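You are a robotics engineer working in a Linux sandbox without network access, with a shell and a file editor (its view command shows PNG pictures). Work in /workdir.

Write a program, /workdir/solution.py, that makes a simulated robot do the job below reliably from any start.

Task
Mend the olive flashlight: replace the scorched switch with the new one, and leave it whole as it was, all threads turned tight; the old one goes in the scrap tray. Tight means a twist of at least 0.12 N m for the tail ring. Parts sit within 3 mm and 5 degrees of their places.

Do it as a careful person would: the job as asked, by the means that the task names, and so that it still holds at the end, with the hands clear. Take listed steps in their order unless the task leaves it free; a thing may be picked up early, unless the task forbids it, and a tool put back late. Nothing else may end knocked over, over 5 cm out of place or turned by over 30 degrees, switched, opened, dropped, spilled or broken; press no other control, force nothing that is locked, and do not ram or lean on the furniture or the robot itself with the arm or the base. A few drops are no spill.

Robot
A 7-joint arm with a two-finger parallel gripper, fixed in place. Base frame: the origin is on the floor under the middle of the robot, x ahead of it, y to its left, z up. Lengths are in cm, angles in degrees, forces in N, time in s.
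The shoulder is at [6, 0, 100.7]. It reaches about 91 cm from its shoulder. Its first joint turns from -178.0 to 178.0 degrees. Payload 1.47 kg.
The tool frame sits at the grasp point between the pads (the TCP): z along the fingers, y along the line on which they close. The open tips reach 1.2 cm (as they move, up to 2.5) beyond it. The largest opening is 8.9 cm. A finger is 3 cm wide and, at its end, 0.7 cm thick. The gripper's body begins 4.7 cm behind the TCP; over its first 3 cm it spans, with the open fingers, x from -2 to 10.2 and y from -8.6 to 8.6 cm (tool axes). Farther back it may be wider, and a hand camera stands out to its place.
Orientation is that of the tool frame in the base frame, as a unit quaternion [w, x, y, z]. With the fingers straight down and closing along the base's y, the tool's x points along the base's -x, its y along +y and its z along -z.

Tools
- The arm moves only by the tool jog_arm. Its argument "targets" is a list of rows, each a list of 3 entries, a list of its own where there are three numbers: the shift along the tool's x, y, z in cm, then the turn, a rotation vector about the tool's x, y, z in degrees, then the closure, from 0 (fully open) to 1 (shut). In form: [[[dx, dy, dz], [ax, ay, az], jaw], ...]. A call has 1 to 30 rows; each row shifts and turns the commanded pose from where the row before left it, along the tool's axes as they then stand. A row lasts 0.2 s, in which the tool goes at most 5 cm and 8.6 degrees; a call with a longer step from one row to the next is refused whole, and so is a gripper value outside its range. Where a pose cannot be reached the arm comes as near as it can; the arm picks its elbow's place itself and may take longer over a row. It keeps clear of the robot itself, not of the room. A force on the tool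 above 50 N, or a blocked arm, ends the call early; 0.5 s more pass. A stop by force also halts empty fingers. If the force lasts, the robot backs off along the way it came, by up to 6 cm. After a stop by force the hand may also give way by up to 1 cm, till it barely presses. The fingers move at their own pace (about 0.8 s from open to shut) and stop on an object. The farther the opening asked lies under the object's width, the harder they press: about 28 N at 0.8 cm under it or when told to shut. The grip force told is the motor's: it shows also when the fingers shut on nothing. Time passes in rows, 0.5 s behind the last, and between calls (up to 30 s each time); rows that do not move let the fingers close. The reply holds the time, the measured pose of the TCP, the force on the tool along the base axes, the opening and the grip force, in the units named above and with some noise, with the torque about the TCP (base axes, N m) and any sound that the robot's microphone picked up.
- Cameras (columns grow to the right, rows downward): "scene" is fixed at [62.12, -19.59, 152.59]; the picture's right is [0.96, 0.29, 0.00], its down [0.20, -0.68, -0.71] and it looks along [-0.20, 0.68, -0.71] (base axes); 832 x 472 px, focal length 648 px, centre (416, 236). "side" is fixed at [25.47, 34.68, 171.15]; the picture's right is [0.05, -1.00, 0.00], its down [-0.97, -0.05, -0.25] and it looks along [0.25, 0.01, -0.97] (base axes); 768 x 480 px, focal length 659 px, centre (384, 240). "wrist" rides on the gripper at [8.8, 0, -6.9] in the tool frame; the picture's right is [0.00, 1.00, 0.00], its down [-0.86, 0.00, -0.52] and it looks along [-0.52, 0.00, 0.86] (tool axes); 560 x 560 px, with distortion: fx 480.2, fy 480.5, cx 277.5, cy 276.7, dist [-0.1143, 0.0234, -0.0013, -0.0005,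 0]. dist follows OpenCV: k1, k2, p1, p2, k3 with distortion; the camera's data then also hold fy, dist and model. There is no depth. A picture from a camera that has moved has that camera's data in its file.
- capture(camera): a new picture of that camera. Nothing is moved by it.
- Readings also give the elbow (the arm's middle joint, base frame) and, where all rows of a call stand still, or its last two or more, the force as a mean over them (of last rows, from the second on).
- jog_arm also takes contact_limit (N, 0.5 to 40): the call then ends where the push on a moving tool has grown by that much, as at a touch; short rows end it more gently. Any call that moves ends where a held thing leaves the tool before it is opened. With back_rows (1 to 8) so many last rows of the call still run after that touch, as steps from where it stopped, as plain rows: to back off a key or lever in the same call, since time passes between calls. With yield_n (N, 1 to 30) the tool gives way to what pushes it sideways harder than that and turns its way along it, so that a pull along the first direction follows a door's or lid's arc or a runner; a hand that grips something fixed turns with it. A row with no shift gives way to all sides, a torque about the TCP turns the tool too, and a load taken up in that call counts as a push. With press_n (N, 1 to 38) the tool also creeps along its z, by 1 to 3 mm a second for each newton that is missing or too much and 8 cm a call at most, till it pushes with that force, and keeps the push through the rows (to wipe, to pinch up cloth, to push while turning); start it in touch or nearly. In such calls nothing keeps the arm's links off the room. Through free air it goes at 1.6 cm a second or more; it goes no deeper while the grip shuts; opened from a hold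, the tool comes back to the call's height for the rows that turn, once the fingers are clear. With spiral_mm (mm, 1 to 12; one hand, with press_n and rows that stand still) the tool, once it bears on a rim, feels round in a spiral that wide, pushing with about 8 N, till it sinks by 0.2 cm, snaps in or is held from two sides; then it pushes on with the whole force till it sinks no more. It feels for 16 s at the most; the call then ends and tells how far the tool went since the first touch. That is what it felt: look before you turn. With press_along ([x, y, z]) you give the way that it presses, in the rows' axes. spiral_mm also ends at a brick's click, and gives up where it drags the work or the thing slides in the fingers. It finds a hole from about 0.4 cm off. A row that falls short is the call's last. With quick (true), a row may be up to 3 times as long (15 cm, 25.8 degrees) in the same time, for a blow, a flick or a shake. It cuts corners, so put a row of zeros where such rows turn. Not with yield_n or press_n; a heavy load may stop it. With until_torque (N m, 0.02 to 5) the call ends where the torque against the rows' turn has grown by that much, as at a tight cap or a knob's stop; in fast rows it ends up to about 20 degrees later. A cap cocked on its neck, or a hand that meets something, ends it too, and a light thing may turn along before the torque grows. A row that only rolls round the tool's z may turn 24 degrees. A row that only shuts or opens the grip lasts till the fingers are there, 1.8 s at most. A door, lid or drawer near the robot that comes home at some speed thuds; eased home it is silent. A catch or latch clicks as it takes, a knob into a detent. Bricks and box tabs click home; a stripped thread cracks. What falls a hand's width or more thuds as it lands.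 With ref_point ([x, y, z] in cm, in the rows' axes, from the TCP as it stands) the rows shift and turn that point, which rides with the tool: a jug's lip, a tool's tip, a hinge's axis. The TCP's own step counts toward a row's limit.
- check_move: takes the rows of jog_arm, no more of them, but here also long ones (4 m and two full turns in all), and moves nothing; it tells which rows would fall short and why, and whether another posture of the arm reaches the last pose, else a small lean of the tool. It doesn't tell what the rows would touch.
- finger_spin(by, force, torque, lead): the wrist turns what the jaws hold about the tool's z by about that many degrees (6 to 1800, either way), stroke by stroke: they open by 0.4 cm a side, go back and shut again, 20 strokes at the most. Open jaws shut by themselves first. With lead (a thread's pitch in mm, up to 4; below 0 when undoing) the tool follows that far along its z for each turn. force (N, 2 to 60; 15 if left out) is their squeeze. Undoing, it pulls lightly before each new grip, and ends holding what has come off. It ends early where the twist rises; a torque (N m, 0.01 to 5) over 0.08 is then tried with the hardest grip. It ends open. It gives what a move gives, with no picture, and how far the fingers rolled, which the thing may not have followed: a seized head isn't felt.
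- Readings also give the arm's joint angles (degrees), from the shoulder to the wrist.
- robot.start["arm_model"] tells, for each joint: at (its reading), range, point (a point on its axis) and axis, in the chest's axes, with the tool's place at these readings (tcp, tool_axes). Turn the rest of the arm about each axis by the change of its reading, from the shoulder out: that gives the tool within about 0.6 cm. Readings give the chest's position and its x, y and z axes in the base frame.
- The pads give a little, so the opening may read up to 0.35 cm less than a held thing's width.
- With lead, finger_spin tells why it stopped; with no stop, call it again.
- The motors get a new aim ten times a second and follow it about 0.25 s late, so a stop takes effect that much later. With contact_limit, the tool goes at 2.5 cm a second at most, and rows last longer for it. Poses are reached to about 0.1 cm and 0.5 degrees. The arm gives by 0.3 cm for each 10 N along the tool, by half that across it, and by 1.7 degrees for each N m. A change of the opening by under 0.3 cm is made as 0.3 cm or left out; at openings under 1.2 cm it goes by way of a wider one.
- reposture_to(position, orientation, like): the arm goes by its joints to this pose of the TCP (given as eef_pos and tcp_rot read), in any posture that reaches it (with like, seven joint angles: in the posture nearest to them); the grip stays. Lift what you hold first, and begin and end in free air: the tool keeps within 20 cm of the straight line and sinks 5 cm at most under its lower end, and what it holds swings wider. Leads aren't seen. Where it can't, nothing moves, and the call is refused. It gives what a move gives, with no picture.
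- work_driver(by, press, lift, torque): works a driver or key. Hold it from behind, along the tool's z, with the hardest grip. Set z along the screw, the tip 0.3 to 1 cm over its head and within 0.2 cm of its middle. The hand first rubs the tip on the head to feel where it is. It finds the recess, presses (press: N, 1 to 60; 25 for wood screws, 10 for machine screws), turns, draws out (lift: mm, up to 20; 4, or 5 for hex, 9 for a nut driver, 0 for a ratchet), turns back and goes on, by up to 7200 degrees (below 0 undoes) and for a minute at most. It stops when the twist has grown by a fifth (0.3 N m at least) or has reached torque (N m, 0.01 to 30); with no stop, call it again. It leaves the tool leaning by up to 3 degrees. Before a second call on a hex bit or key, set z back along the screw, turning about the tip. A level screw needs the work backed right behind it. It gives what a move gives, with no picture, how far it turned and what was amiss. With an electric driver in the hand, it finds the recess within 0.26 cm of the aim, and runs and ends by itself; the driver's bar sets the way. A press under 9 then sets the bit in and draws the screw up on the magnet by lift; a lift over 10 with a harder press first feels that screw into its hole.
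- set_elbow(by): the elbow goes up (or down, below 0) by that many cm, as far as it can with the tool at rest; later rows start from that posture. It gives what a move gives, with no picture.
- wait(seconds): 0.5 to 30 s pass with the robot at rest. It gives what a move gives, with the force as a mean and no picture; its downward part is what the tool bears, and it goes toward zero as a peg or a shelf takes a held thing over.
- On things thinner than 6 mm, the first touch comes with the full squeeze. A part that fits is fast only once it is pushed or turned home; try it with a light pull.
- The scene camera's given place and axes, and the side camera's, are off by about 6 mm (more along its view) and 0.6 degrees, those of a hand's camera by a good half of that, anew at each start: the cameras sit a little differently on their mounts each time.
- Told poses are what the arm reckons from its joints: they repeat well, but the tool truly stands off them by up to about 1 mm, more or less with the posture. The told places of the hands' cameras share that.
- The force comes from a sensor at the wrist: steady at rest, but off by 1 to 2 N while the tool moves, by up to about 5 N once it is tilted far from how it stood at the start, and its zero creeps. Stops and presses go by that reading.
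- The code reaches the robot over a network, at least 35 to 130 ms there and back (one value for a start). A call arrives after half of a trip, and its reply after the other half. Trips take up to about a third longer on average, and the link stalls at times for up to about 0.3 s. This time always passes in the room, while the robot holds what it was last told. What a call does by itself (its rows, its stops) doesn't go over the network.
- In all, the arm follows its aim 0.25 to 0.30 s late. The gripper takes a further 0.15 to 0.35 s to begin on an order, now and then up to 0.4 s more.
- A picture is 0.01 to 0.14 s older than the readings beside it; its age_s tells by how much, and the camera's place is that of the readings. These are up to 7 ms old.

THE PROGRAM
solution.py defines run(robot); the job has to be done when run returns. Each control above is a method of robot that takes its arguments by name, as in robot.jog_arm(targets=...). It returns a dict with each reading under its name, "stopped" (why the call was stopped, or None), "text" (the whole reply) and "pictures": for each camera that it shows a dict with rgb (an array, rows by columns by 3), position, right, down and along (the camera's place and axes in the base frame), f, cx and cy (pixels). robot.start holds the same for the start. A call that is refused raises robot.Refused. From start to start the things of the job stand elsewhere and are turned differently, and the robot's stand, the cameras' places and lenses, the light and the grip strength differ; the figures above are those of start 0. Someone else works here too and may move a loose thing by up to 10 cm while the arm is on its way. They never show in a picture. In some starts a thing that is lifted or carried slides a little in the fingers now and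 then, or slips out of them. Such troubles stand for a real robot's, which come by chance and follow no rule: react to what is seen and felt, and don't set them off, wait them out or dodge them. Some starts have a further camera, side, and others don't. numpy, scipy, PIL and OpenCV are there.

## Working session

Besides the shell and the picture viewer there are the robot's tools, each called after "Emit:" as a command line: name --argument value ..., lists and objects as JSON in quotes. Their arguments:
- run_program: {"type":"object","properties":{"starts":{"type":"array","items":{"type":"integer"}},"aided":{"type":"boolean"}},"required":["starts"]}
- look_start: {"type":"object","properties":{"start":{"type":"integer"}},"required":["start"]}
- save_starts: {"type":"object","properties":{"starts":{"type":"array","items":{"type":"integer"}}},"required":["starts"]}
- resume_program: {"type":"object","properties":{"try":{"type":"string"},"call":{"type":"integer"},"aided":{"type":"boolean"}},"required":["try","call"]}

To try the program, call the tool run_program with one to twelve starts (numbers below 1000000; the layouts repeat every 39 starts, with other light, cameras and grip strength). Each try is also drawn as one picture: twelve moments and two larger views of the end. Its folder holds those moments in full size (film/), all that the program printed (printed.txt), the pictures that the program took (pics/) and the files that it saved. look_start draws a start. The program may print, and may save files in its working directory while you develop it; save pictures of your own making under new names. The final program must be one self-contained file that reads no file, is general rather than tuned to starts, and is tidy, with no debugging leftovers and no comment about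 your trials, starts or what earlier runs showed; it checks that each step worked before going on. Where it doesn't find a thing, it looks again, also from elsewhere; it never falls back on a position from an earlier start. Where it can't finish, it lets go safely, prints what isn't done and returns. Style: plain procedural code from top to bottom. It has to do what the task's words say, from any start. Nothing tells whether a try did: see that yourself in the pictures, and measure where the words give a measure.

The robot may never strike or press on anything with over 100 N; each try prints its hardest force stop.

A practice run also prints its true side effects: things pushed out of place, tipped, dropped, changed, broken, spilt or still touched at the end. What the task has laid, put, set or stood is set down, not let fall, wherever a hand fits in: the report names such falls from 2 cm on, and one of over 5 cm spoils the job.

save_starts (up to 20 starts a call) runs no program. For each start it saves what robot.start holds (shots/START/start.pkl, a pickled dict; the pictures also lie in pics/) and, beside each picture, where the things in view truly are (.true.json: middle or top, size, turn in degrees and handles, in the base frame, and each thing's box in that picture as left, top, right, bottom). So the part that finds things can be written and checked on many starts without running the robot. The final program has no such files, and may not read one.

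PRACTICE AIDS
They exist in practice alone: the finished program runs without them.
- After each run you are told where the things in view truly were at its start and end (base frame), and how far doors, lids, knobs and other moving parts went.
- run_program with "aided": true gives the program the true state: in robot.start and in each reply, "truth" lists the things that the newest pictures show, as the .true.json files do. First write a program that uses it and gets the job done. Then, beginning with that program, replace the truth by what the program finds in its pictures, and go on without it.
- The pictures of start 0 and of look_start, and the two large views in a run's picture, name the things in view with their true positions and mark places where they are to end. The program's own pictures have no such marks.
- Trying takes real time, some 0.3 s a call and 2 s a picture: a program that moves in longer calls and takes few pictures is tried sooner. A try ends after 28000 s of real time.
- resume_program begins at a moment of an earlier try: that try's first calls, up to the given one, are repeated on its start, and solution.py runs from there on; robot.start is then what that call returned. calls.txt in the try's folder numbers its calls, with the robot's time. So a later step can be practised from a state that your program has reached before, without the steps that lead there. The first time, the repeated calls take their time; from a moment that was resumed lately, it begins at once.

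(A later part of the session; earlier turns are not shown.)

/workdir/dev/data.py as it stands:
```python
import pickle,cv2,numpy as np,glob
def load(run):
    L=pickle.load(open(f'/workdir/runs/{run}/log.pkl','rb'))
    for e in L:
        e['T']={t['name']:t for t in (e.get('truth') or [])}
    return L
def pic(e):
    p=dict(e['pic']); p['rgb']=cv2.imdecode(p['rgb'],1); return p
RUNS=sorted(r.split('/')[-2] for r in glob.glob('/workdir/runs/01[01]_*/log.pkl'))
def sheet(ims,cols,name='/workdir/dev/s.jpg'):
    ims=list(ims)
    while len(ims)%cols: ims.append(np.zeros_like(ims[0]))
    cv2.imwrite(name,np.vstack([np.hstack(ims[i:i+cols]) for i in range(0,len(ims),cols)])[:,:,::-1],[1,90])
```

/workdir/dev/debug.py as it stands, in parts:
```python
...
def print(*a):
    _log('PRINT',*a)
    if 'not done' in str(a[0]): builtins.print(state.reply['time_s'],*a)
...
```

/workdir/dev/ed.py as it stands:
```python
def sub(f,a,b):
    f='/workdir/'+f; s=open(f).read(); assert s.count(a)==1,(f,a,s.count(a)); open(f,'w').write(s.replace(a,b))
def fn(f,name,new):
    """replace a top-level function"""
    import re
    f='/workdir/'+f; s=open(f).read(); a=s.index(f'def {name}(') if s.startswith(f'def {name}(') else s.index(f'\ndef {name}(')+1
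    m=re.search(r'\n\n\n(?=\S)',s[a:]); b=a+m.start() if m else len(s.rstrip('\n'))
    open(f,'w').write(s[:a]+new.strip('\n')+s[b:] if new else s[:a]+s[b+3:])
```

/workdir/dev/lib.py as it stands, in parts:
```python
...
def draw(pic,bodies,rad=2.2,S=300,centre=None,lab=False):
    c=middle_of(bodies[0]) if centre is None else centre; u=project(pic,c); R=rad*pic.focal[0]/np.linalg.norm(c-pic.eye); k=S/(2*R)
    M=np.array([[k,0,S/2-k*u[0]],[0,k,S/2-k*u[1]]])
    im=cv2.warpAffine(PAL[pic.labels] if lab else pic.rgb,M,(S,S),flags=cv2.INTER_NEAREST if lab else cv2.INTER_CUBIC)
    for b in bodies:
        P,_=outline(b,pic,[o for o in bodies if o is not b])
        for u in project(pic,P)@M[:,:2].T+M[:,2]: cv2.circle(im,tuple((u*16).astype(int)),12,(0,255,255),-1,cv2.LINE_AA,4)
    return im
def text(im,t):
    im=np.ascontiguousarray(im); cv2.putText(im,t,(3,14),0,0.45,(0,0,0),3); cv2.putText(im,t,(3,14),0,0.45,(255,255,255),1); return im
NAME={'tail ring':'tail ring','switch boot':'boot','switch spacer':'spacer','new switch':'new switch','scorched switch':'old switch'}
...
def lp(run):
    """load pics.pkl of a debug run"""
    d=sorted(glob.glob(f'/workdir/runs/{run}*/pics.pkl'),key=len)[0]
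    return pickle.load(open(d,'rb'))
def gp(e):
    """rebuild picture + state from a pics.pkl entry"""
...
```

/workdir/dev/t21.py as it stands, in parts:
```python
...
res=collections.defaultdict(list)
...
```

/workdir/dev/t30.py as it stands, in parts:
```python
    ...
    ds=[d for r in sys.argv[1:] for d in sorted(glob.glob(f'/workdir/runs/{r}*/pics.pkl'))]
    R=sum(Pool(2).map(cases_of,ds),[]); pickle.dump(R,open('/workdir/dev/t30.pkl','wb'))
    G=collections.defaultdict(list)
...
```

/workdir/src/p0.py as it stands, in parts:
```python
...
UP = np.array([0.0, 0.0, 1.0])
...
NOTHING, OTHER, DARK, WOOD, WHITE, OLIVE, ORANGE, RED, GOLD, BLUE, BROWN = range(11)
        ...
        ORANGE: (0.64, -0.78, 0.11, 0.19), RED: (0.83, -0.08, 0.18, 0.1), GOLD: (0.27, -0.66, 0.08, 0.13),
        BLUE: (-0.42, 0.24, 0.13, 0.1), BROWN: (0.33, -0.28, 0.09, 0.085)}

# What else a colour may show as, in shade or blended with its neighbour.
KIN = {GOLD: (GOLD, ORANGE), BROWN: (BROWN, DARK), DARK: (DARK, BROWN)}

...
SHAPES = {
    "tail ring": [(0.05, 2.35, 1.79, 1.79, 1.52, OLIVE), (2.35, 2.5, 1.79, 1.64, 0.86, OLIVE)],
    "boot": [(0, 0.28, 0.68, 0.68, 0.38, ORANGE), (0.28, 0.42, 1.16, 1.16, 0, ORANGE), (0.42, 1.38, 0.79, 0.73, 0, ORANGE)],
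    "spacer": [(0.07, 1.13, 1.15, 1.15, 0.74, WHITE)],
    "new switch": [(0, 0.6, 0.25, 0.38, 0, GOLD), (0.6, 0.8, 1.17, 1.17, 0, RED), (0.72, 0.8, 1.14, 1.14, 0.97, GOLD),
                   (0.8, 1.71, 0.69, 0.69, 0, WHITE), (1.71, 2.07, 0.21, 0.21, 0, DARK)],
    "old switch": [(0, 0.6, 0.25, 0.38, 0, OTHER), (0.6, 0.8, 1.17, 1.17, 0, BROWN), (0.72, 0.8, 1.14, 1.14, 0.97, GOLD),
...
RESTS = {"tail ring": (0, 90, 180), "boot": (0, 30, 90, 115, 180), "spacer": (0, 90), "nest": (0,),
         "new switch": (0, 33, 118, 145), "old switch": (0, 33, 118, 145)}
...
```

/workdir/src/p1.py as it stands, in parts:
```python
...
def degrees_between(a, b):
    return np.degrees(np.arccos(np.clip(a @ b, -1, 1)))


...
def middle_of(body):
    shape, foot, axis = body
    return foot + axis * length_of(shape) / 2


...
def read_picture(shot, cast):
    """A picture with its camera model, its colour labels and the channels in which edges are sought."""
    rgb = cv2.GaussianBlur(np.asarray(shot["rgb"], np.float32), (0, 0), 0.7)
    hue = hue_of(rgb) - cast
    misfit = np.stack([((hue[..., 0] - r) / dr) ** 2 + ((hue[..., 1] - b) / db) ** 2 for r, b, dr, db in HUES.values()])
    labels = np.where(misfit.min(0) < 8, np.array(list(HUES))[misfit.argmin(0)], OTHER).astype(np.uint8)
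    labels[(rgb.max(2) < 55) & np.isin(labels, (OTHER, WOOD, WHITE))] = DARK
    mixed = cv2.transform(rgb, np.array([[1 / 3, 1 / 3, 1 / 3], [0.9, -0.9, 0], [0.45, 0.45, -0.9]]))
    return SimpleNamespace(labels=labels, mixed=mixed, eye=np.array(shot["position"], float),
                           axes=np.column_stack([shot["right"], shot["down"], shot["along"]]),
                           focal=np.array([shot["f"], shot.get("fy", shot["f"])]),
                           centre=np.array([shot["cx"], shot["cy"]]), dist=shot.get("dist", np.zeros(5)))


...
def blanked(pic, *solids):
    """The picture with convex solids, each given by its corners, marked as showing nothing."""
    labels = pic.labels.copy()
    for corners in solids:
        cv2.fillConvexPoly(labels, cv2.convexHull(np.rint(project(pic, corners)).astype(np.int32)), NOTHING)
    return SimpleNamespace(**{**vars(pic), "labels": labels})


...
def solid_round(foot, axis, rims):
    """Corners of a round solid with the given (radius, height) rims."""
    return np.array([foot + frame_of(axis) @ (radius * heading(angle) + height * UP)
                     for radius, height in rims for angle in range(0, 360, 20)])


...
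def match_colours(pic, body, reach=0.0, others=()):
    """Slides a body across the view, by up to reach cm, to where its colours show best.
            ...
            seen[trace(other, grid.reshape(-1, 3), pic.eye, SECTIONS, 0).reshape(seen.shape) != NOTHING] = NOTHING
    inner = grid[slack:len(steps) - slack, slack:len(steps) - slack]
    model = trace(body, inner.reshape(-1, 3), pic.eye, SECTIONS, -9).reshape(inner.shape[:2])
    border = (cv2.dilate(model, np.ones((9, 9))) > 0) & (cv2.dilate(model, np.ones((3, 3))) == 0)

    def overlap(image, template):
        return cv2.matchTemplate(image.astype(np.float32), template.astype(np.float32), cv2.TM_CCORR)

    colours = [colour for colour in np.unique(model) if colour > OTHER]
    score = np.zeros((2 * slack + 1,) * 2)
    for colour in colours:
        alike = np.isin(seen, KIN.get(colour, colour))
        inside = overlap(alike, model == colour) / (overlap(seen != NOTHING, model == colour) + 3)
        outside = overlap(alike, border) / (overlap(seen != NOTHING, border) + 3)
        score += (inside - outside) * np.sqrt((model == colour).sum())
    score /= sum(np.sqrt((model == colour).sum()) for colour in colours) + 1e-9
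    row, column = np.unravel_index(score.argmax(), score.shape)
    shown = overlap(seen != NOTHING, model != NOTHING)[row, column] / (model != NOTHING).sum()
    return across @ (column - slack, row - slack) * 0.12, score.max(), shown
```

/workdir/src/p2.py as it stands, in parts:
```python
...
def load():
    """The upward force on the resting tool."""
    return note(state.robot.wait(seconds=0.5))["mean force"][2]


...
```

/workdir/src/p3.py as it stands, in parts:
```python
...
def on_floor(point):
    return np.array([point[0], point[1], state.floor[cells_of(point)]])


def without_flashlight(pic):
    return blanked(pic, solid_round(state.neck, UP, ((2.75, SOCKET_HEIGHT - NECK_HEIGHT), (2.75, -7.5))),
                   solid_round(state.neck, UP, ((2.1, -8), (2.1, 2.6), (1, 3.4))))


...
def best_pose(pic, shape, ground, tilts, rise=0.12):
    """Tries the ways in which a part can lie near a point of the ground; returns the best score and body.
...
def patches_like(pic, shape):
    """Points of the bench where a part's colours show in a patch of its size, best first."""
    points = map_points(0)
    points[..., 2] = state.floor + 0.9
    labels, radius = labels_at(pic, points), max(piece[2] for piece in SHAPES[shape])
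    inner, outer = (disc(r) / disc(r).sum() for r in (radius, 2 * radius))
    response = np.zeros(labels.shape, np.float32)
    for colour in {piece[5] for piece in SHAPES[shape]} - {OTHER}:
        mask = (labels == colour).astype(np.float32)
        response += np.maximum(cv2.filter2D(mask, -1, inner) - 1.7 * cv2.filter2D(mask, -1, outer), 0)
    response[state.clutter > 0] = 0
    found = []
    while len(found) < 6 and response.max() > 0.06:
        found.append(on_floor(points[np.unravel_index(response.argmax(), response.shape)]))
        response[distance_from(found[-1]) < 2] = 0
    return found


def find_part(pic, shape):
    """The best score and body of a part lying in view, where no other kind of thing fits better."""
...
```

View /workdir/dev/s.jpg

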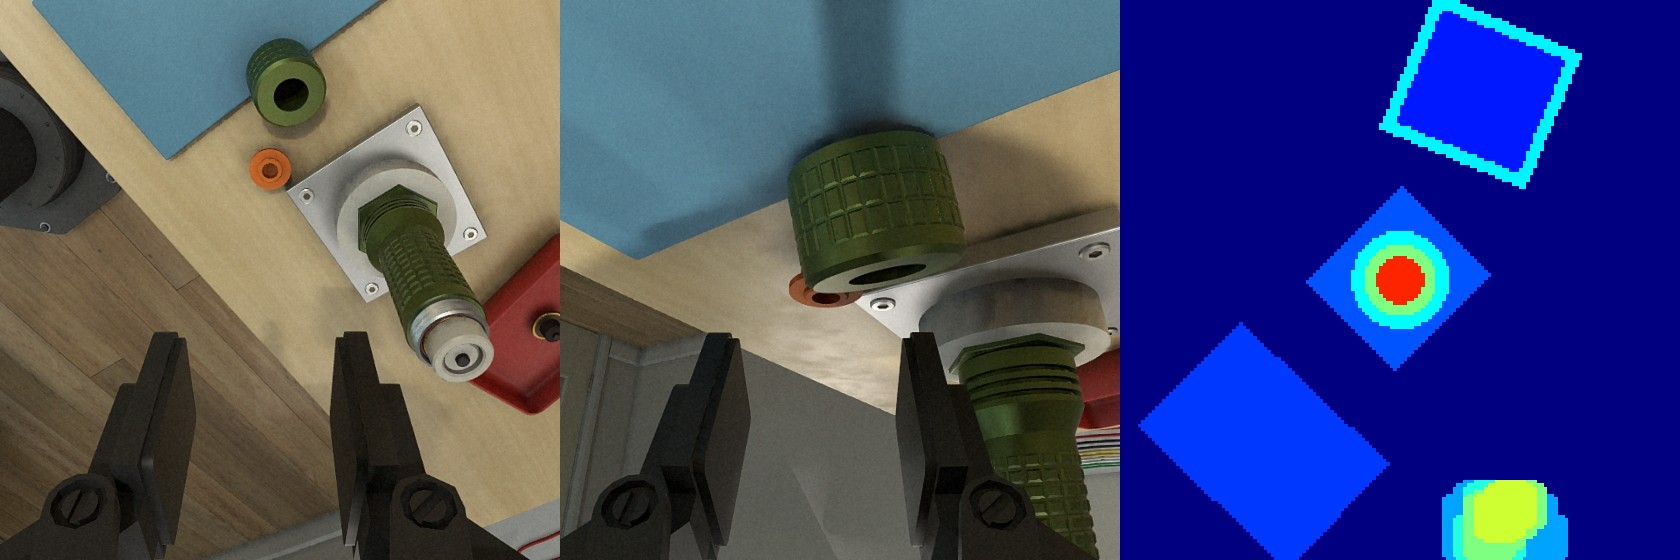

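```bash
cd /workdir && cat > dev/t33.py <<'E'
exec(open('/workdir/dev/lib.py').read())
# false positives of find_part: best score away from the true part
from multiprocessing import Pool
INV={v:k for k,v in NAME.items()}
def cases_of(d):
    P=pickle.load(open(d,'rb')); out=[]; 
    idx=[i for i,e in enumerate(P) if e['cam']=='wrist' and 'mat' in e['st'] and np.unpackbits(e['st']['mat']).any()]
    surv=[i for i,e in enumerate(P) if e['cam']=='wrist' and e['pose'][0][2]>105 and i<idx[0]][-4:]
    for i in surv[::2]+idx[len(idx)//2:len(idx)//2+1]:
        p=gp(P[i]); gp(P[idx[0]]) 
        for s in ('tail ring','boot','spacer','new switch','old switch'):
            t=P[i]['T'].get(INV[s]); q=p
            if t: q=blanked(p,solid_round(np.array(t['centre']),UP,((2.2,-1.3),(2.2,1.3))))
            sc,b=find_part(q,s)
            if b: out.append((d.split('/')[-2],i,s,round(sc,2),middle_of(b),round(degrees_between(b[2],UP)),b))
    return out
if __name__=='__main__':
    ds=[d for r in sys.argv[1:] for d in sorted(glob.glob(f'/workdir/runs/{r}*/pics.pkl'))]
    R=sum(Pool(2).map(cases_of,ds),[]); R.sort(key=lambda r:-r[3]); ims=[]
    print(len(ds)*3*5,len(R))
    for r in R[:24]:
        print(r[:6]); p=gp(lp(r[0])[r[1]]); ims.append(text(draw(p,[r[6]],S=170,rad=3),f'{r[2]} {r[3]}'))
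    sheet(ims,8)
E
time python3 dev/t33.py 019 017 015
```

```text
390 46
('017_start2', 8, 'spacer', np.float64(0.57), array([71.39, 56.91, 76.59]), 1)
('017_start25', 10, 'spacer', np.float64(0.56), array([63.03, 37.99, 78.26]), 106)
('019_start8', 8, 'spacer', np.float64(0.54), array([57.39, 20.85, 77.3 ]), 90)
('019_start16', 8, 'old switch', np.float64(0.52), array([46.43, 43.02, 77.15]), 0)
('015_start27', 10, 'spacer', np.float64(0.52), array([71.48, -5.19, 78.16]), 73)
('019_start5', 10, 'spacer', np.float64(0.51), array([56.02, 45.23, 78.13]), 73)
('019_start8', 10, 'spacer', np.float64(0.51), array([70.27, 31.83, 78.19]), 82)
('015_start1', 31, 'spacer', np.float64(0.51), array([62.76, 25.11, 78.1 ]), 81)
('015_start38', 10, 'spacer', np.float64(0.49), array([57.03, 35.48, 78.17]), 74)
('017_start58', 10, 'spacer', np.float64(0.48), array([40.82, 17.19, 77.37]), 113)
('019_start16', 10, 'old switch', np.float64(0.44), array([34.23, -5.09, 77.03]), 115)
('017_start21', 34, 'spacer', np.float64(0.44), array([43.64, 36.33, 78.19]), 78)
('019_start17', 38, 'spacer', np.float64(0.43), array([37.35, 39.48, 77.34]), 97)
('017_start36', 10, 'spacer', np.float64(0.43), array([44.38, 16.  , 77.25]), 90)
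('017_start46', 8, 'spacer', np.float64(0.43), array([60.58,  3.62, 77.38]), 105)
('015_start38', 37, 'spacer', np.float64(0.43), array([44.28, 34.25, 77.27]), 90)
('019_start19', 10, 'spacer', np.float64(0.42), array([35.01, 22.25, 77.44]), 73)
('019_start14', 10, 'spacer', np.float64(0.41), array([46.79, 18.35, 77.4 ]), 105)
('019_start14', 10, 'old switch', np.float64(0.41), array([45.17, 19.64, 77.12]), 142)
('019_start5', 8, 'old switch', np.float64(0.41), array([73.98, 66.87, 77.06]), 146)
('019_start7', 10, 'spacer', np.float64(0.41), array([46.57, 18.51, 77.44]), 106)
('017_start11', 8, 'spacer', np.float64(0.41), array([82.37, 36.  , 77.24]), 91)
('017_start21', 8, 'old switch', np.float64(0.41), array([69.84, 78.6 , 77.08]), 120)
('017_start46', 10, 'spacer', np.float64(0.41), array([40.72,  9.05, 77.28]), 89)
real	4m57.556s
user	8m59.166s
sys	0m1.454s
```

View /workdir/dev/s.jpg

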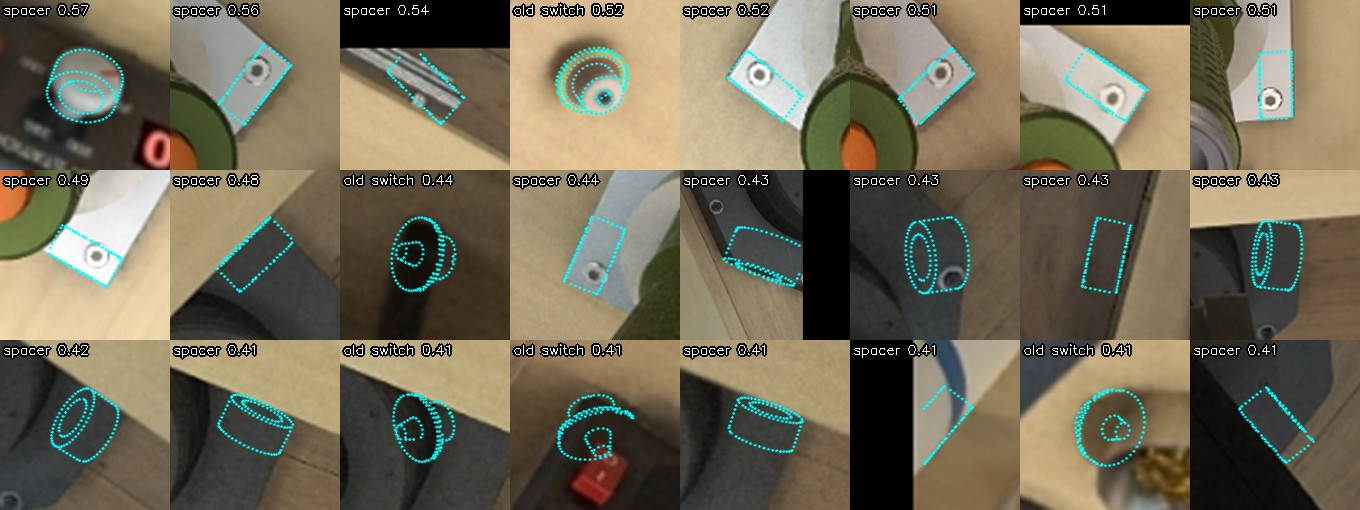

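```bash
cd /workdir && cat > dev/t34.py <<'E'
exec(open('/workdir/dev/lib.py').read())
P=lp('019_start16'); ims=[]
idx=[i for i,e in enumerate(P) if e['cam']=='wrist' and 'mat' in e['st'] and np.unpackbits(e['st']['mat']).any()]
for i in range(8,12):
    p=gp(P[i]); gp(P[idx[0]]); t=P[i]['T'].get('new switch'); print(i,t and (t['centre'],t['tilt']))
    if not t: continue
    c=np.array(t['centre']); g=on_floor(c); print(g)
    for s in ('new switch','old switch','nest'):
        sc,b=best_pose(without_flashlight(p),s,g,RESTS[s]); print('  ',s,round(sc,2),b[1],b[2],match_colours(p,b)[1])
        if s=='new switch': ims+=[draw(p,[b],S=170),draw(p,[b],S=170,lab=True)]
sheet(ims,8)
E
python3 dev/t34.py; grep -n "find_part\|rectangle" runs/019_start16/log.txt | head -12 | cut -c1-150
```

```text
8 ([46.3, 42.9, 77.1], 0)
[46.3  42.9  76.09]
   new switch 0.5 [46.4  43.04 76.1 ] [ 0.01 -0.    1.  ] 0.3646866499203849
   old switch 0.53 [46.42 43.01 76.11] [0.01 0.   1.  ] 0.4352892971962622
   nest 0.3 [46.44 43.8  76.08] [0.   0.01 1.  ] 0.3744525611143429
9 ([46.3, 42.9, 77.1], 0)
[46.3  42.9  76.09]
   new switch 0.48 [46.26 43.14 76.07] [ 0.01 -0.02  1.  ] 0.36532028707217906
   old switch 0.42 [47.21 42.41 77.89] [-0.5   0.29 -0.82] 0.4233576655130707
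   nest 0.3 [45.91 43.89 76.08] [-0.01  0.01  1.  ] 0.39257657525252443
10 ([46.3, 42.9, 77.1], 0)
[46.3  42.9  76.09]
   new switch 0.0 [45.25 42.   76.09] [0. 0. 1.] 0.0
   old switch 0.0 [45.25 42.   76.09] [0. 0. 1.] 0.0
   nest 0.0 [45.25 42.   76.09] [0. 0. 1.] 0.0
11 ([46.3, 42.9, 77.1], 0)
[46.3  42.9  76.09]
   new switch 0.0 [45.34 41.93 76.09] [0. 0. 1.] 0.0
   old switch 0.0 [45.34 41.93 76.09] [0. 0. 1.] 0.0
   nest 0.0 [45.34 41.93 76.09] [0. 0. 1.] 0.0
23:  find_rectangle (pic5,pic6,pic7,pic8,pic9,pic10,pic11) 4 0.80 (9.60,9.60) = (arr,0.69)
24:  find_rectangle (pic5,pic6,pic7,pic8,pic9,pic10,pic11) 9 0.60 (10.40,15) = (arr,0.15)
25:  find_rectangle (pic5,pic6,pic7,pic8,pic9,pic10,pic11) 7 2.40 (10.30,12.30) = (arr,0.34)
28:  find_part pic8 new switch = (0.57,(new switch,[46.38 43.11 76.08],[ 0.01 -0.01  1.  ]))
29:  find_part pic9 new switch = (0.54,(new switch,[46.26 43.13 76.09],[ 0.02 -0.02  1.  ]))
30:  find_part pic10 new switch = (0.00,None)
31:  find_part pic11 new switch = (0.00,None)
149:    find_rectangle (pic29) 7 2.40 (10.30,12.30) = (arr,0.05)
161:   find_rectangle (pic31) 7 2.40 (10.30,12.30) = (arr,0.04)
162:  find_part pic31 old switch = (0.81,(old switch,[70.28 16.65 76.49],[0. 0. 1.]))
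170:   find_part pic33 new switch = (0.63,(new switch,[46.33 43.03 76.07],[-0. -0.  1.]))
198:   find_part pic37 spacer = (0.82,(spacer,[47.94 33.48 76.62],[0. 0. 1.]))
```

View /workdir/dev/s.jpg

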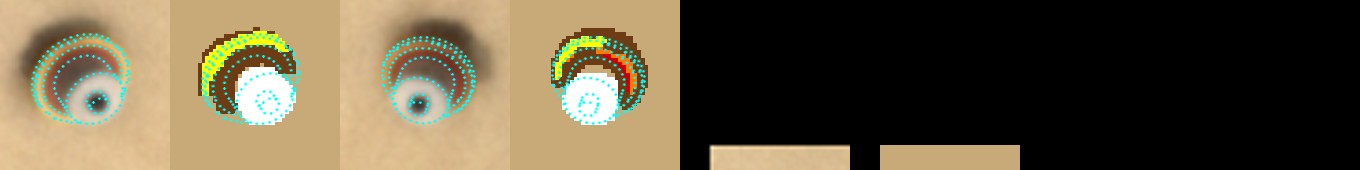

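```bash
cd /workdir && python3 - <<'E'
import sys; sys.path.insert(0,'dev')
from ed import *
sub('src/p0.py',', DARK: (DARK, BROWN)}','}')
sub('src/p1.py','np.isin(labels, (OTHER, WOOD, WHITE))] = DARK','np.isin(labels, (OTHER, WOOD, WHITE, BROWN))] = DARK')
E
time python3 dev/t30.py 019 017 015 | grep -v "'spacer', 180"; python3 dev/t34.py | head -10
```

```text
('boot', 0) 23 score [0.78 0.8  0.83] err [0.16 0.28] tilt [0.63 1.61 2.41]
('boot', 112) 3 score [0.61 0.62 0.64] err [0.07 0.07] tilt [ 70.45 112.91 114.92]
('boot', 176) 9 score [0.76 0.77 0.79] err [0.12 0.16] tilt [178.29 179.46 179.85]
('new switch', 0) 29 score [0.59 0.63 0.71] err [0.12 0.34] tilt [0.29 1.32 2.66]
('new switch', 32) 26 score [0.54 0.61 0.67] err [0.09 0.26] tilt [31.1  32.38 33.85]
('new switch', 48) 4 score [0.43 0.43 0.45] err [0.23 0.24] tilt [47.32 47.96 49.11]
('new switch', 120) 2 score [0.58 0.58 0.6 ] err [0.07 0.07] tilt [117.95 118.03 118.11]
('old switch', 0) 22 score [0.7  0.71 0.76] err [0.1  0.23] tilt [0.41 0.99 1.79]
('old switch', 120) 8 score [0.   0.   0.54] err [0.17 9.  ] tilt [ -1.   118.73 119.87]
('old switch', 144) 4 score [0.   0.18 0.6 ] err [0.19 9.  ] tilt [ -1.   144.54 145.37]
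('spacer', 0) 26 score [0.77 0.8  0.85] err [0.12 0.33] tilt [0.11 0.57 2.85]
('spacer', 176) 4 score [0.71 0.72 0.75] err [0.08 0.12] tilt [0.31 0.52 0.67]
('tail ring', 0) 22 score [0.67 0.72 0.81] err [0.09 0.27] tilt [0.05 0.42 0.96]
('tail ring', 16) 11 score [0.65 0.65 0.73] err [0.1  0.49] tilt [ 5.48 19.21 87.61]
('tail ring', 88) 5 score [0.69 0.69 0.72] err [0.17 0.21] tilt [89.17 89.49 90.39]
('tail ring', 160) 4 score [0.53 0.57 0.68] err [0.21 0.52] tilt [ 73.98 127.31 159.63]
('019_start14', 31, 'tail ring', 20) [ 0.65  0.1  87.61] [50.7 30.8 77.9]
('019_start14', 52, 'boot', 115) [ 0.61  0.03 70.45] [39.8 31.7 77.6]
('019_start22', 27, 'tail ring', 160) [ 0.64  0.52 95.46] [52.5 40.8 77.9]
('019_start22', 45, 'tail ring', 160) [ 0.53  0.3  73.98] [52.5 40.8 77.9]
('019_start7', 26, 'old switch', 119) [ 0.  9. -1.] [62.6  9.8 77.4]
('019_start7', 27, 'old switch', 119) [ 0.  9. -1.] [62.6  9.8 77.4]
('019_start7', 29, 'old switch', 119) [ 0.  9. -1.] [62.6  9.8 77.4]
('019_start7', 30, 'old switch', 119) [  0.5    0.03 118.27] [62.6  9.8 77.4]
('019_start8', 25, 'old switch', 143) [ 0.  9. -1.] [72.1 14.6 77.4]
('017_start11', 22, 'new switch', 46) [ 0.45  0.24 49.11] [44.3 29.1 77.2]
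('017_start11', 23, 'new switch', 46) [ 0.46  0.23 48.48] [44.3 29.1 77.2]
('017_start11', 25, 'new switch', 46) [ 0.44  0.22 47.43] [44.3 29.1 77.2]
('017_start11', 27, 'new switch', 46) [ 0.43  0.22 47.32] [44.3 29.1 77.2]
('017_start2', 22, 'new switch', 33) [ 0.54  0.07 33.85] [57.5 27.4 77.1]
8 ([46.3, 42.9, 77.1], 0)
[46.3  42.9  76.09]
   new switch 0.5 [46.4  43.04 76.1 ] [ 0.01 -0.    1.  ] 0.36879652019633047
   old switch 0.48 [46.4  43.05 76.1 ] [ 0.01 -0.01  1.  ] 0.317262856492178
   nest 0.3 [46.44 43.8  76.08] [0.   0.01 1.  ] 0.3744525611143429
9 ([46.3, 42.9, 77.1], 0)
[46.3  42.9  76.09]
   new switch 0.49 [46.26 43.14 76.07] [ 0.01 -0.02  1.  ] 0.37356001124923666
   old switch 0.43 [47.27 42.57 77.88] [-0.58  0.01 -0.82] 0.40472767626378375
   nest 0.3 [45.91 43.89 76.08] [-0.01  0.01  1.  ] 0.39257657525252443
real	3m48.793s
user	7m22.533s
sys	0m1.767s
```

```bash
cd /workdir && cat > dev/t35.py <<'E'
exec(open('/workdir/dev/lib.py').read())
from multiprocessing import Pool
R=[r for r in pickle.load(open('/workdir/dev/t30.pkl','rb')) if 'switch' in r[2]]
def f(r):
    p=without_flashlight(gp(lp(r[0])[r[1]])); G=[g for g in patches_like(p,r[2]) if np.hypot(*(g-r[7])[:2])<2.5]
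    g=G[0] if G else on_floor(r[7])
    return r[:4],len(G),{s:round(float(best_pose(p,s,g,RESTS[s])[0]),2) for s in RESTS}
out=Pool(2).map(f,R); m=[(o[2][o[0][2]]-max(v for k,v in o[2].items() if k!=o[0][2]),o) for o in out]
for d,o in sorted(m,key=lambda x:x[0])[:22]: print(round(d,2),*o)
E
time python3 dev/t35.py
```

```text
-0.03 ('019_start8', 25, 'old switch', 143) 0 {'tail ring': 0.0, 'boot': 0.0, 'spacer': 0.54, 'nest': 0.5, 'new switch': 0.24, 'old switch': 0.51}
0.01 ('019_start7', 26, 'old switch', 119) 1 {'tail ring': 0.0, 'boot': 0.27, 'spacer': 0.0, 'nest': 0.0, 'new switch': 0.31, 'old switch': 0.32}
0.02 ('019_start7', 29, 'old switch', 119) 1 {'tail ring': 0.0, 'boot': 0.28, 'spacer': 0.0, 'nest': 0.0, 'new switch': 0.31, 'old switch': 0.33}
0.04 ('019_start7', 27, 'old switch', 119) 1 {'tail ring': 0.0, 'boot': 0.28, 'spacer': 0.0, 'nest': 0.0, 'new switch': 0.25, 'old switch': 0.32}
0.07 ('019_start16', 33, 'new switch', 0) 1 {'tail ring': 0.0, 'boot': 0.0, 'spacer': 0.39, 'nest': 0.44, 'new switch': 0.6, 'old switch': 0.53}
0.07 ('019_start8', 41, 'new switch', 0) 1 {'tail ring': 0.0, 'boot': 0.18, 'spacer': 0.28, 'nest': 0.22, 'new switch': 0.59, 'old switch': 0.52}
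0.08 ('017_start12', 35, 'new switch', 0) 1 {'tail ring': 0.0, 'boot': 0.0, 'spacer': 0.38, 'nest': 0.29, 'new switch': 0.63, 'old switch': 0.55}
0.1 ('017_start25', 14, 'new switch', 0) 2 {'tail ring': 0.0, 'boot': 0.24, 'spacer': 0.29, 'nest': 0.28, 'new switch': 0.64, 'old switch': 0.54}
0.11 ('019_start19', 14, 'new switch', 1) 1 {'tail ring': 0.0, 'boot': 0.19, 'spacer': 0.31, 'nest': 0.32, 'new switch': 0.63, 'old switch': 0.52}
0.12 ('017_start2', 23, 'new switch', 33) 1 {'tail ring': 0.0, 'boot': 0.45, 'spacer': 0.31, 'nest': 0.32, 'new switch': 0.57, 'old switch': 0.44}
0.12 ('017_start58', 14, 'new switch', 1) 1 {'tail ring': 0.0, 'boot': 0.38, 'spacer': 0.34, 'nest': 0.31, 'new switch': 0.64, 'old switch': 0.52}
0.13 ('015_start4', 28, 'new switch', 0) 1 {'tail ring': 0.0, 'boot': 0.21, 'spacer': 0.35, 'nest': 0.31, 'new switch': 0.71, 'old switch': 0.58}
0.14 ('019_start13', 14, 'new switch', 0) 1 {'tail ring': 0.0, 'boot': 0.42, 'spacer': 0.36, 'nest': 0.3, 'new switch': 0.68, 'old switch': 0.54}
0.14 ('017_start11', 27, 'new switch', 46) 1 {'tail ring': 0.0, 'boot': 0.17, 'spacer': 0.29, 'nest': 0.23, 'new switch': 0.43, 'old switch': 0.21}
0.14 ('017_start12', 16, 'new switch', 0) 1 {'tail ring': 0.0, 'boot': 0.44, 'spacer': 0.36, 'nest': 0.31, 'new switch': 0.67, 'old switch': 0.53}
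0.14 ('017_start2', 22, 'new switch', 33) 1 {'tail ring': 0.0, 'boot': 0.27, 'spacer': 0.3, 'nest': 0.31, 'new switch': 0.54, 'old switch': 0.4}
0.14 ('017_start21', 32, 'new switch', 33) 1 {'tail ring': 0.0, 'boot': 0.32, 'spacer': 0.36, 'nest': 0.34, 'new switch': 0.66, 'old switch': 0.52}
0.14 ('017_start36', 32, 'new switch', 33) 1 {'tail ring': 0.0, 'boot': 0.0, 'spacer': 0.38, 'nest': 0.33, 'new switch': 0.77, 'old switch': 0.63}
0.14 ('015_start38', 28, 'new switch', 0) 1 {'tail ring': 0.0, 'boot': 0.42, 'spacer': 0.38, 'nest': 0.31, 'new switch': 0.72, 'old switch': 0.58}
0.15 ('017_start3', 36, 'new switch', 33) 1 {'tail ring': 0.0, 'boot': 0.34, 'spacer': 0.39, 'nest': 0.32, 'new switch': 0.71, 'old switch': 0.56}
0.15 ('017_start67', 28, 'new switch', 0) 1 {'tail ring': 0.0, 'boot': 0.38, 'spacer': 0.37, 'nest': 0.29, 'new switch': 0.71, 'old switch': 0.56}
0.15 ('019_start17', 27, 'new switch', 0) 1 {'tail ring': 0.0, 'boot': 0.35, 'spacer': 0.36, 'nest': 0.31, 'new switch': 0.75, 'old switch': 0.6}
real	1m30.410s
user	2m57.580s
sys	0m0.793s
```

```bash
cd /workdir && cp -r src /tmp/srcA && python3 - <<'E'
import sys; sys.path.insert(0,'dev')
from ed import *
sub('src/p0.py',', BROWN: (0.33, -0.28, 0.09, 0.085)}','}')
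sub('src/p0.py','BROWN: (BROWN, DARK)}','BROWN: (BROWN, DARK, GOLD)}')
sub('src/p1.py','np.isin(labels, (OTHER, WOOD, WHITE, BROWN))] = DARK','''np.isin(labels, (OTHER, WOOD, WHITE))] = DARK
    labels[(rgb.max(2) < 70) & np.isin(labels, (OTHER, ORANGE, GOLD))] = BROWN''')
sub('dev/t35.py',"[:22]: print(round(d,2),*o)","""[:14]: print(round(d,2),o[0],o[1],*o[2].values())
for s in ('new switch','old switch'): print(s,np.percentile([o[2][s] for o in out if o[0][2]==s and o[0][3]<40],[0,10,50]),np.percentile([d for d,o in m if o[0][2]==s and o[0][3]<40],[0,10,50]))
print([o[2][o[0][2]] for o in out if o[0][3]>40])""")
E
time python3 dev/t35.py; cp -r src /tmp/srcB;  python3 - <<'E'
import sys; sys.path.insert(0,'dev')
from ed import *
sub('src/p0.py','(0.8, 1.71, 0.69, 0.69, 0, WHITE),','(0.8, 1.62, 0.69, 0.69, 0, WHITE), (1.62, 1.71, 0.69, 0.6, 0, WHITE),')
E
python3 dev/t35.py | tail -3;  cp /tmp/srcB/* src/; python3 - <<'E'
import sys; sys.path.insert(0,'dev')
from ed import *
sub('src/p0.py','(0.6, 0.8, 1.17, 1.17, 0, RED), (0.72, 0.8, 1.14, 1.14, 0.97, GOLD)','(0.6, 0.8, 1.17, 1.17, 0, RED), (0.6, 0.8, 1.17, 1.17, 0.97, GOLD)')
sub('src/p0.py','KIN = {GOLD: (GOLD, ORANGE),','KIN = {GOLD: (GOLD, ORANGE), RED: (RED, ORANGE),')
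E
python3 dev/t35.py | tail -3;  cp /tmp/srcB/* src/
```

```text
-0.54 ('019_start8', 25, 'old switch', 143) 0 0.0 0.0 0.54 0.5 0.25 0.0
-0.22 ('019_start8', 22, 'old switch', 143) 0 0.0 0.0 0.22 0.2 0.2 0.0
-0.21 ('019_start8', 21, 'old switch', 143) 0 0.0 0.0 0.21 0.18 0.2 0.0
0.08 ('019_start8', 41, 'new switch', 0) 1 0.0 0.36 0.28 0.22 0.6 0.52
0.09 ('019_start8', 23, 'old switch', 143) 0 0.0 0.0 0.2 0.18 0.18 0.29
0.11 ('017_start12', 35, 'new switch', 0) 1 0.0 0.16 0.38 0.29 0.65 0.54
0.12 ('017_start25', 14, 'new switch', 0) 1 0.0 0.14 0.29 0.29 0.66 0.54
0.13 ('017_start2', 22, 'new switch', 33) 1 0.0 0.44 0.31 0.24 0.57 0.41
0.13 ('019_start19', 14, 'new switch', 1) 1 0.0 0.2 0.31 0.32 0.65 0.52
0.14 ('017_start2', 23, 'new switch', 33) 1 0.0 0.44 0.31 0.32 0.58 0.43
0.14 ('017_start67', 28, 'new switch', 0) 1 0.0 0.39 0.34 0.29 0.72 0.58
0.14 ('015_start38', 28, 'new switch', 0) 1 0.0 0.42 0.38 0.31 0.73 0.59
0.14 ('015_start4', 28, 'new switch', 0) 1 0.0 0.38 0.35 0.31 0.72 0.58
0.15 ('015_start27', 14, 'new switch', 0) 1 0.0 0.41 0.33 0.3 0.71 0.56
new switch [0.57 0.63 0.69] [0.08 0.14 0.17]
old switch [0.72 0.74 0.81] [0.28 0.38 0.47]
[0.73, 0.65, 0.57, 0.57, 0.6, 0.64, 0.55, 0.53, 0.53, 0.52, 0.0, 0.0, 0.29, 0.0, 0.45, 0.46, 0.47, 0.46]
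new switch [0.57 0.6  0.66] [0.06 0.1  0.13]
old switch [0.72 0.74 0.81] [0.28 0.38 0.47]
[0.73, 0.65, 0.57, 0.57, 0.59, 0.61, 0.55, 0.53, 0.53, 0.52, 0.0, 0.0, 0.29, 0.0, 0.49, 0.48, 0.5, 0.46]
new switch [0.63 0.67 0.76] [0.14 0.18 0.23]
old switch [0.72 0.74 0.81] [0.28 0.34 0.46]
[0.73, 0.65, 0.57, 0.57, 0.57, 0.58, 0.55, 0.53, 0.53, 0.52, 0.0, 0.0, 0.29, 0.0, 0.48, 0.48, 0.47, 0.47]
real	1m34.164s
user	3m1.707s
sys	0m0.813s
```

```bash
cd /workdir && python3 - <<'E'
import sys; sys.path.insert(0,'dev')
from ed import *
sub('src/p0.py','(0.6, 0.8, 1.17, 1.17, 0, RED), (0.72, 0.8, 1.14, 1.14, 0.97, GOLD)','(0.6, 0.8, 1.17, 1.17, 0, RED), (0.6, 0.8, 1.17, 1.17, 0.97, GOLD)')
sub('src/p0.py','KIN = {GOLD: (GOLD, ORANGE), BROWN: (BROWN, DARK, GOLD)}','KIN = {GOLD: (ORANGE,), RED: (ORANGE,), BROWN: (DARK, GOLD, WOOD)}')
s=open('src/p1.py').read(); a=s.index("    colours = [colour for colour in np.unique(model)"); b=s.index("    row, column = np.unravel_index(score.argmax()")
s=s[:a]+'''    def shares(template, labels):
        in_view = overlap(seen != NOTHING, template) + 3
        return np.array([overlap(seen == label, template) / in_view for label in labels])

    weights = {colour: np.sqrt((model == colour).sum()) for colour in np.unique(model) if colour > OTHER}
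    score = np.zeros((2 * slack + 1,) * 2)
    for colour, weight in weights.items():
        labels = (colour, *KIN.get(colour, ()))
        score += np.maximum(shares(model == colour, labels) - shares(border, labels), 0).sum(0) * weight / sum(weights.values())
'''+s[b:]
open('src/p1.py','w').write(s)
sub('src/p3.py','''        mask = (labels == colour).astype(np.float32)
''','''        mask = (labels == colour).astype(np.float32)
''')
sub('src/p3.py','''    for colour in {piece[5] for piece in SHAPES[shape]} - {OTHER}:
''','''    for colour in {label for *_, own in SHAPES[shape] for label in (own, *KIN.get(own, ()))} - {OTHER}:
''')
E
time python3 dev/t35.py; cp -r src /tmp/srcC; sed -i 's/(0.72, 0.8, 1.14, 1.14, 0.97, GOLD)/(0.6, 0.8, 1.17, 1.17, 0.97, GOLD)/' src/p0.py;  python3 dev/t35.py | tail -3; cp /tmp/srcC/* src
```

```text
-0.54 ('019_start8', 25, 'old switch', 143) 0 0.0 0.0 0.54 0.5 0.28 0.0
0.14 ('017_start12', 35, 'new switch', 0) 1 0.0 0.16 0.38 0.29 0.69 0.55
0.14 ('019_start8', 41, 'new switch', 0) 1 0.0 0.36 0.28 0.22 0.66 0.52
0.14 ('017_start25', 14, 'new switch', 0) 1 0.0 0.14 0.29 0.29 0.68 0.54
0.17 ('019_start19', 14, 'new switch', 1) 1 0.0 0.2 0.31 0.32 0.69 0.52
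0.17 ('017_start36', 32, 'new switch', 33) 1 0.0 0.0 0.38 0.33 0.8 0.63
0.18 ('017_start11', 27, 'new switch', 46) 1 0.0 0.17 0.29 0.23 0.47 0.18
0.18 ('015_start4', 28, 'new switch', 0) 1 0.0 0.38 0.35 0.31 0.76 0.58
0.19 ('017_start11', 25, 'new switch', 46) 1 0.0 0.18 0.28 0.22 0.47 0.19
0.19 ('019_start16', 33, 'new switch', 0) 1 0.0 0.0 0.39 0.44 0.63 0.32
0.19 ('019_start14', 25, 'old switch', 0) 1 0.0 0.0 0.4 0.44 0.57 0.76
0.19 ('017_start36', 28, 'new switch', 0) 1 0.0 0.0 0.34 0.34 0.81 0.62
0.19 ('015_start38', 25, 'old switch', 0) 1 0.0 0.19 0.34 0.3 0.58 0.77
0.19 ('015_start38', 28, 'new switch', 0) 1 0.0 0.42 0.38 0.31 0.78 0.59
new switch [0.63 0.66 0.76] [0.14 0.18 0.23]
old switch [0.75 0.77 0.83] [0.19 0.21 0.23]
[0.73, 0.65, 0.57, 0.57, 0.57, 0.58, 0.55, 0.53, 0.53, 0.52, 0.66, 0.65, 0.42, 0.0, 0.48, 0.48, 0.47, 0.47]
new switch [0.63 0.66 0.76] [0.13 0.19 0.21]
old switch [0.74 0.77 0.83] [0.19 0.2  0.23]
[0.58, 0.57, 0.52, 0.53, 0.57, 0.58, 0.46, 0.44, 0.47, 0.46, 0.47, 0.47, 0.28, 0.0, 0.48, 0.48, 0.47, 0.47]
real	1m43.382s
user	3m22.168s
sys	0m0.716s
```

```bash
cd /workdir && (python3 dev/t21.py | grep -v "sup \|col " > /tmp/t21.txt &) ; time python3 dev/t30.py 019 017 015 | grep -v "'spacer', 180"; cat /tmp/t21.txt
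```

```text
('boot', 0) 23 score [0.79 0.81 0.84] err [0.16 0.28] tilt [0.63 1.47 2.41]
('boot', 112) 3 score [0.62 0.62 0.65] err [0.07 0.07] tilt [ 70.45 112.91 114.92]
('boot', 176) 9 score [0.75 0.78 0.79] err [0.12 0.16] tilt [178.29 179.46 179.85]
('new switch', 0) 29 score [0.63 0.69 0.78] err [0.12 0.34] tilt [0.17 0.76 1.81]
('new switch', 32) 26 score [0.63 0.66 0.74] err [0.09 0.27] tilt [31.38 32.62 33.48]
('new switch', 48) 4 score [0.47 0.47 0.48] err [0.22 0.25] tilt [47.26 47.66 48.89]
('new switch', 120) 2 score [0.57 0.57 0.58] err [0.08 0.09] tilt [118.33 118.34 118.35]
('old switch', 0) 22 score [0.75 0.77 0.83] err [0.1  0.23] tilt [0.42 1.02 1.81]
('old switch', 120) 8 score [0.52 0.53 0.56] err [0.06 0.24] tilt [118.23 118.97 119.96]
('old switch', 144) 4 score [0.   0.12 0.53] err [0.26 9.  ] tilt [ -1.   145.99 147.18]
('spacer', 0) 26 score [0.77 0.8  0.85] err [0.12 0.33] tilt [0.11 0.57 2.85]
('spacer', 176) 4 score [0.71 0.72 0.75] err [0.08 0.12] tilt [0.31 0.52 0.67]
('tail ring', 0) 22 score [0.67 0.72 0.81] err [0.09 0.27] tilt [0.05 0.42 0.96]
('tail ring', 16) 11 score [0.65 0.65 0.73] err [0.1  0.49] tilt [ 5.48 19.21 87.61]
('tail ring', 88) 5 score [0.69 0.69 0.72] err [0.17 0.21] tilt [89.17 89.49 90.39]
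('tail ring', 160) 4 score [0.53 0.57 0.68] err [0.21 0.52] tilt [ 73.98 127.31 159.63]
('019_start14', 31, 'tail ring', 20) [ 0.65  0.1  87.61] [50.7 30.8 77.9]
('019_start14', 52, 'boot', 115) [ 0.62  0.03 70.45] [39.8 31.7 77.6]
('019_start22', 27, 'tail ring', 160) [ 0.64  0.52 95.46] [52.5 40.8 77.9]
('019_start22', 45, 'tail ring', 160) [ 0.53  0.3  73.98] [52.5 40.8 77.9]
('019_start7', 26, 'old switch', 119) [  0.55   0.05 118.69] [62.6  9.8 77.4]
('019_start7', 27, 'old switch', 119) [  0.53   0.06 118.56] [62.6  9.8 77.4]
('019_start7', 29, 'old switch', 119) [  0.53   0.01 118.75] [62.6  9.8 77.4]
('019_start7', 30, 'old switch', 119) [  0.52   0.03 118.23] [62.6  9.8 77.4]
('019_start8', 23, 'old switch', 143) [  0.42   0.26 147.18] [72.1 14.6 77.4]
('019_start8', 25, 'old switch', 143) [ 0.  9. -1.] [72.1 14.6 77.4]
('017_start11', 22, 'new switch', 46) [ 0.48  0.25 47.73] [44.3 29.1 77.2]
('017_start11', 23, 'new switch', 46) [ 0.48  0.22 47.26] [44.3 29.1 77.2]
('017_start11', 25, 'new switch', 46) [ 0.47  0.22 47.6 ] [44.3 29.1 77.2]
('017_start11', 27, 'new switch', 46) [ 0.47  0.21 48.89] [44.3 29.1 77.2]
                               ('tail ring', 'boot', 'spacer', 'old switch', 'new switch', 'neck')
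old switch+spacer+boot 14
    tot  0.07..0.12   0.71..0.77   0.19..0.27   0.13..0.19   0.11..0.16   0.18..0.28
old switch+spacer 13
    tot  0.07..0.11   0.15..0.21   0.63..0.69   0.24..0.44   0.17..0.33   0.19..0.36
old switch 12
    tot  0.07..0.10   0.04..0.09   0.19..0.24   0.70..0.76   0.47..0.52   0.26..0.37
neck 13
    tot  0.07..0.10   0.03..0.21   0.31..0.67   0.23..0.38   0.20..0.29   0.34..0.62
new switch 12
    tot  0.07..0.12   0.04..0.10   0.20..0.24   0.53..0.56   0.65..0.70   0.30..0.37
new switch+spacer 10
    tot  0.07..0.11   0.07..0.20   0.63..0.69   0.23..0.29   0.23..0.33   0.32..0.45
new switch+spacer+boot 10
    tot  0.08..0.12   0.72..0.75   0.19..0.24   0.15..0.18   0.11..0.17   0.22..0.29
real	3m50.475s
user	7m18.933s
sys	0m1.334s
```

```bash
cd /workdir && cat >> dev/t21.py <<'E'
print(np.array(res['neck'])[:,[8,17]].T)
E
python3 dev/t21.py | tail -2; grep -h "top_of_stack.*neck,\|judged in_seat.*neck" runs/017*/log.txt | grep judged | cut -c1-40 | sort | uniq -c | sort -k4 | head -8
```

```text
[[0.33 0.37 0.33 0.34 0.32 0.34 0.31 0.31 0.31 0.34 0.31 0.67 0.31]
 [0.57 0.56 0.6  0.57 0.59 0.58 0.57 0.6  0.57 0.62 0.55 0.34 0.58]]
      1   judged in_seat (0.55,(neck,[51.21 45.5
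      1   judged in_seat (0.56,(neck,[54.8  28.1
      2   judged in_seat (0.57,(neck,[47.71 35.0
      1   judged in_seat (0.58,(neck,[54.81 28.1
      1   judged in_seat (0.58,(neck,[54.87 34.9
      1   judged in_seat (0.58,(neck,[58.19 38.6
      1   judged in_seat (0.58,(neck,[58.32 24.4
      1   judged in_seat (0.59,(neck,[47.72 35.0
```

```bash
cd /workdir && for d in runs/01[45678]*; do grep -H -B7 "slipped" $d/log.txt | cut -d/ -f2- | cut -c1-190; done | head -60; grep -l "left the tool" runs/01[01]*/printed.txt runs/01[01]*/calls.txt 2>/dev/null
```

```text
015_start38/log.txt-   hold (new switch,[47.59 49.78 77.01],[-0.55  0.08  0.83]) = None held (new switch,[-0.   -0.    4.06],[ 0. -0. -1.])
015_start38/log.txt-  > put_in neck t 406.9 call 260
015_start38/log.txt-   pic44 wrist [61.91 35.08 96.39] op 0.97 |switch [61.8, 35.0, 93.2] 11
015_start38/log.txt-   fit put_in ((neck,[61.91 35.06 87.93],[ 0. -0.  1.]),0.56,[])
015_start38/log.txt-   settle [61.91 35.06 93.42] z[ 0. -0. -1.]y[-0.61 -0.79  0.  ] = True at [62.   35.02 93.32] [0.2, 0.0, 0.0]
015_start38/log.txt-   feel [61.91 35.06 93.09] 2.50 = False at [61.84 35.04 93.11] [0.2, 0.0, -0.1]
015_start38/log.txt-   feel [61.91 35.06 92.59] 2.50 = False at [61.92 35.09 92.62] [-0.3, 0.0, 0.1]
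015_start38/log.txt: PRINT the new switch slipped from the fingers
017_start12/log.txt-   hold (new switch,[54.59 55.65 76.03],[ 0. -0.  1.]) = None held (new switch,[ 0.48 -0.    3.03],[-0.34  0.   -0.94])
017_start12/log.txt-  > park t 249.8 call 166
017_start12/log.txt-   cheapest list 0.70 = ([38.28 58.47 98.83],z[ 0.  0. -1.]y[0. 1. 0.])
017_start12/log.txt-   pic30 wrist [38.18 58.48 98.84] op 2.36 |switch [38.0, 58.5, 96.9] 20 |spacer [39.1, 57.2, 77.3] 0 |l ring [32.7, 59.5, 77.9] 0
017_start12/log.txt-   free_spot pic30 = [38.12 50.15 76.03]
017_start12/log.txt-   cheapest list 3.66 arr = ([37.83 50.66 79.04],z[ 0.17 -0.3  -0.94]y[0.87 0.5  0.  ])
017_start12/log.txt-   STOP jog_arm 259.5 [37.77, 50.68, 80.09] stopped in row 1: the held thing left the tool; the commanded pose is now the measured one None [0.01, 0.02, -0.02]
017_start12/log.txt: PRINT the new switch slipped from the fingers
017_start58/log.txt-   settle [44.12 31.55 91.  ] z[ 0.  0. -1.]y[-0.96  0.27  0.  ] = True at [44.12 31.58 91.07] [0.0, 0.1, 0.5]
017_start58/log.txt-   load = 0.49
017_start58/log.txt-   settle [44.12 31.55 91.19] z[ 0.  0. -1.]y[-0.96  0.27  0.  ] = True at [44.15 31.55 91.18] [-0.1, 0.3, 0.2]
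017_start58/log.txt-   load = 0.24
017_start58/log.txt-   load = 0.17
017_start58/log.txt-   hold (tail ring,[44.12 31.52 89.2 ],[0. 0. 1.]) = None held (tail ring,[ 0.01 -0.    2.78],[-0.  0. -1.])
017_start58/log.txt-   STOP jog_arm 112.5 [44.12, 31.6, 95.32] stopped in row 5: the held thing left the tool; the commanded pose is now the measured one None [0.04, 0.01, -0.01]
017_start58/log.txt: PRINT the tail ring slipped from the fingers
```

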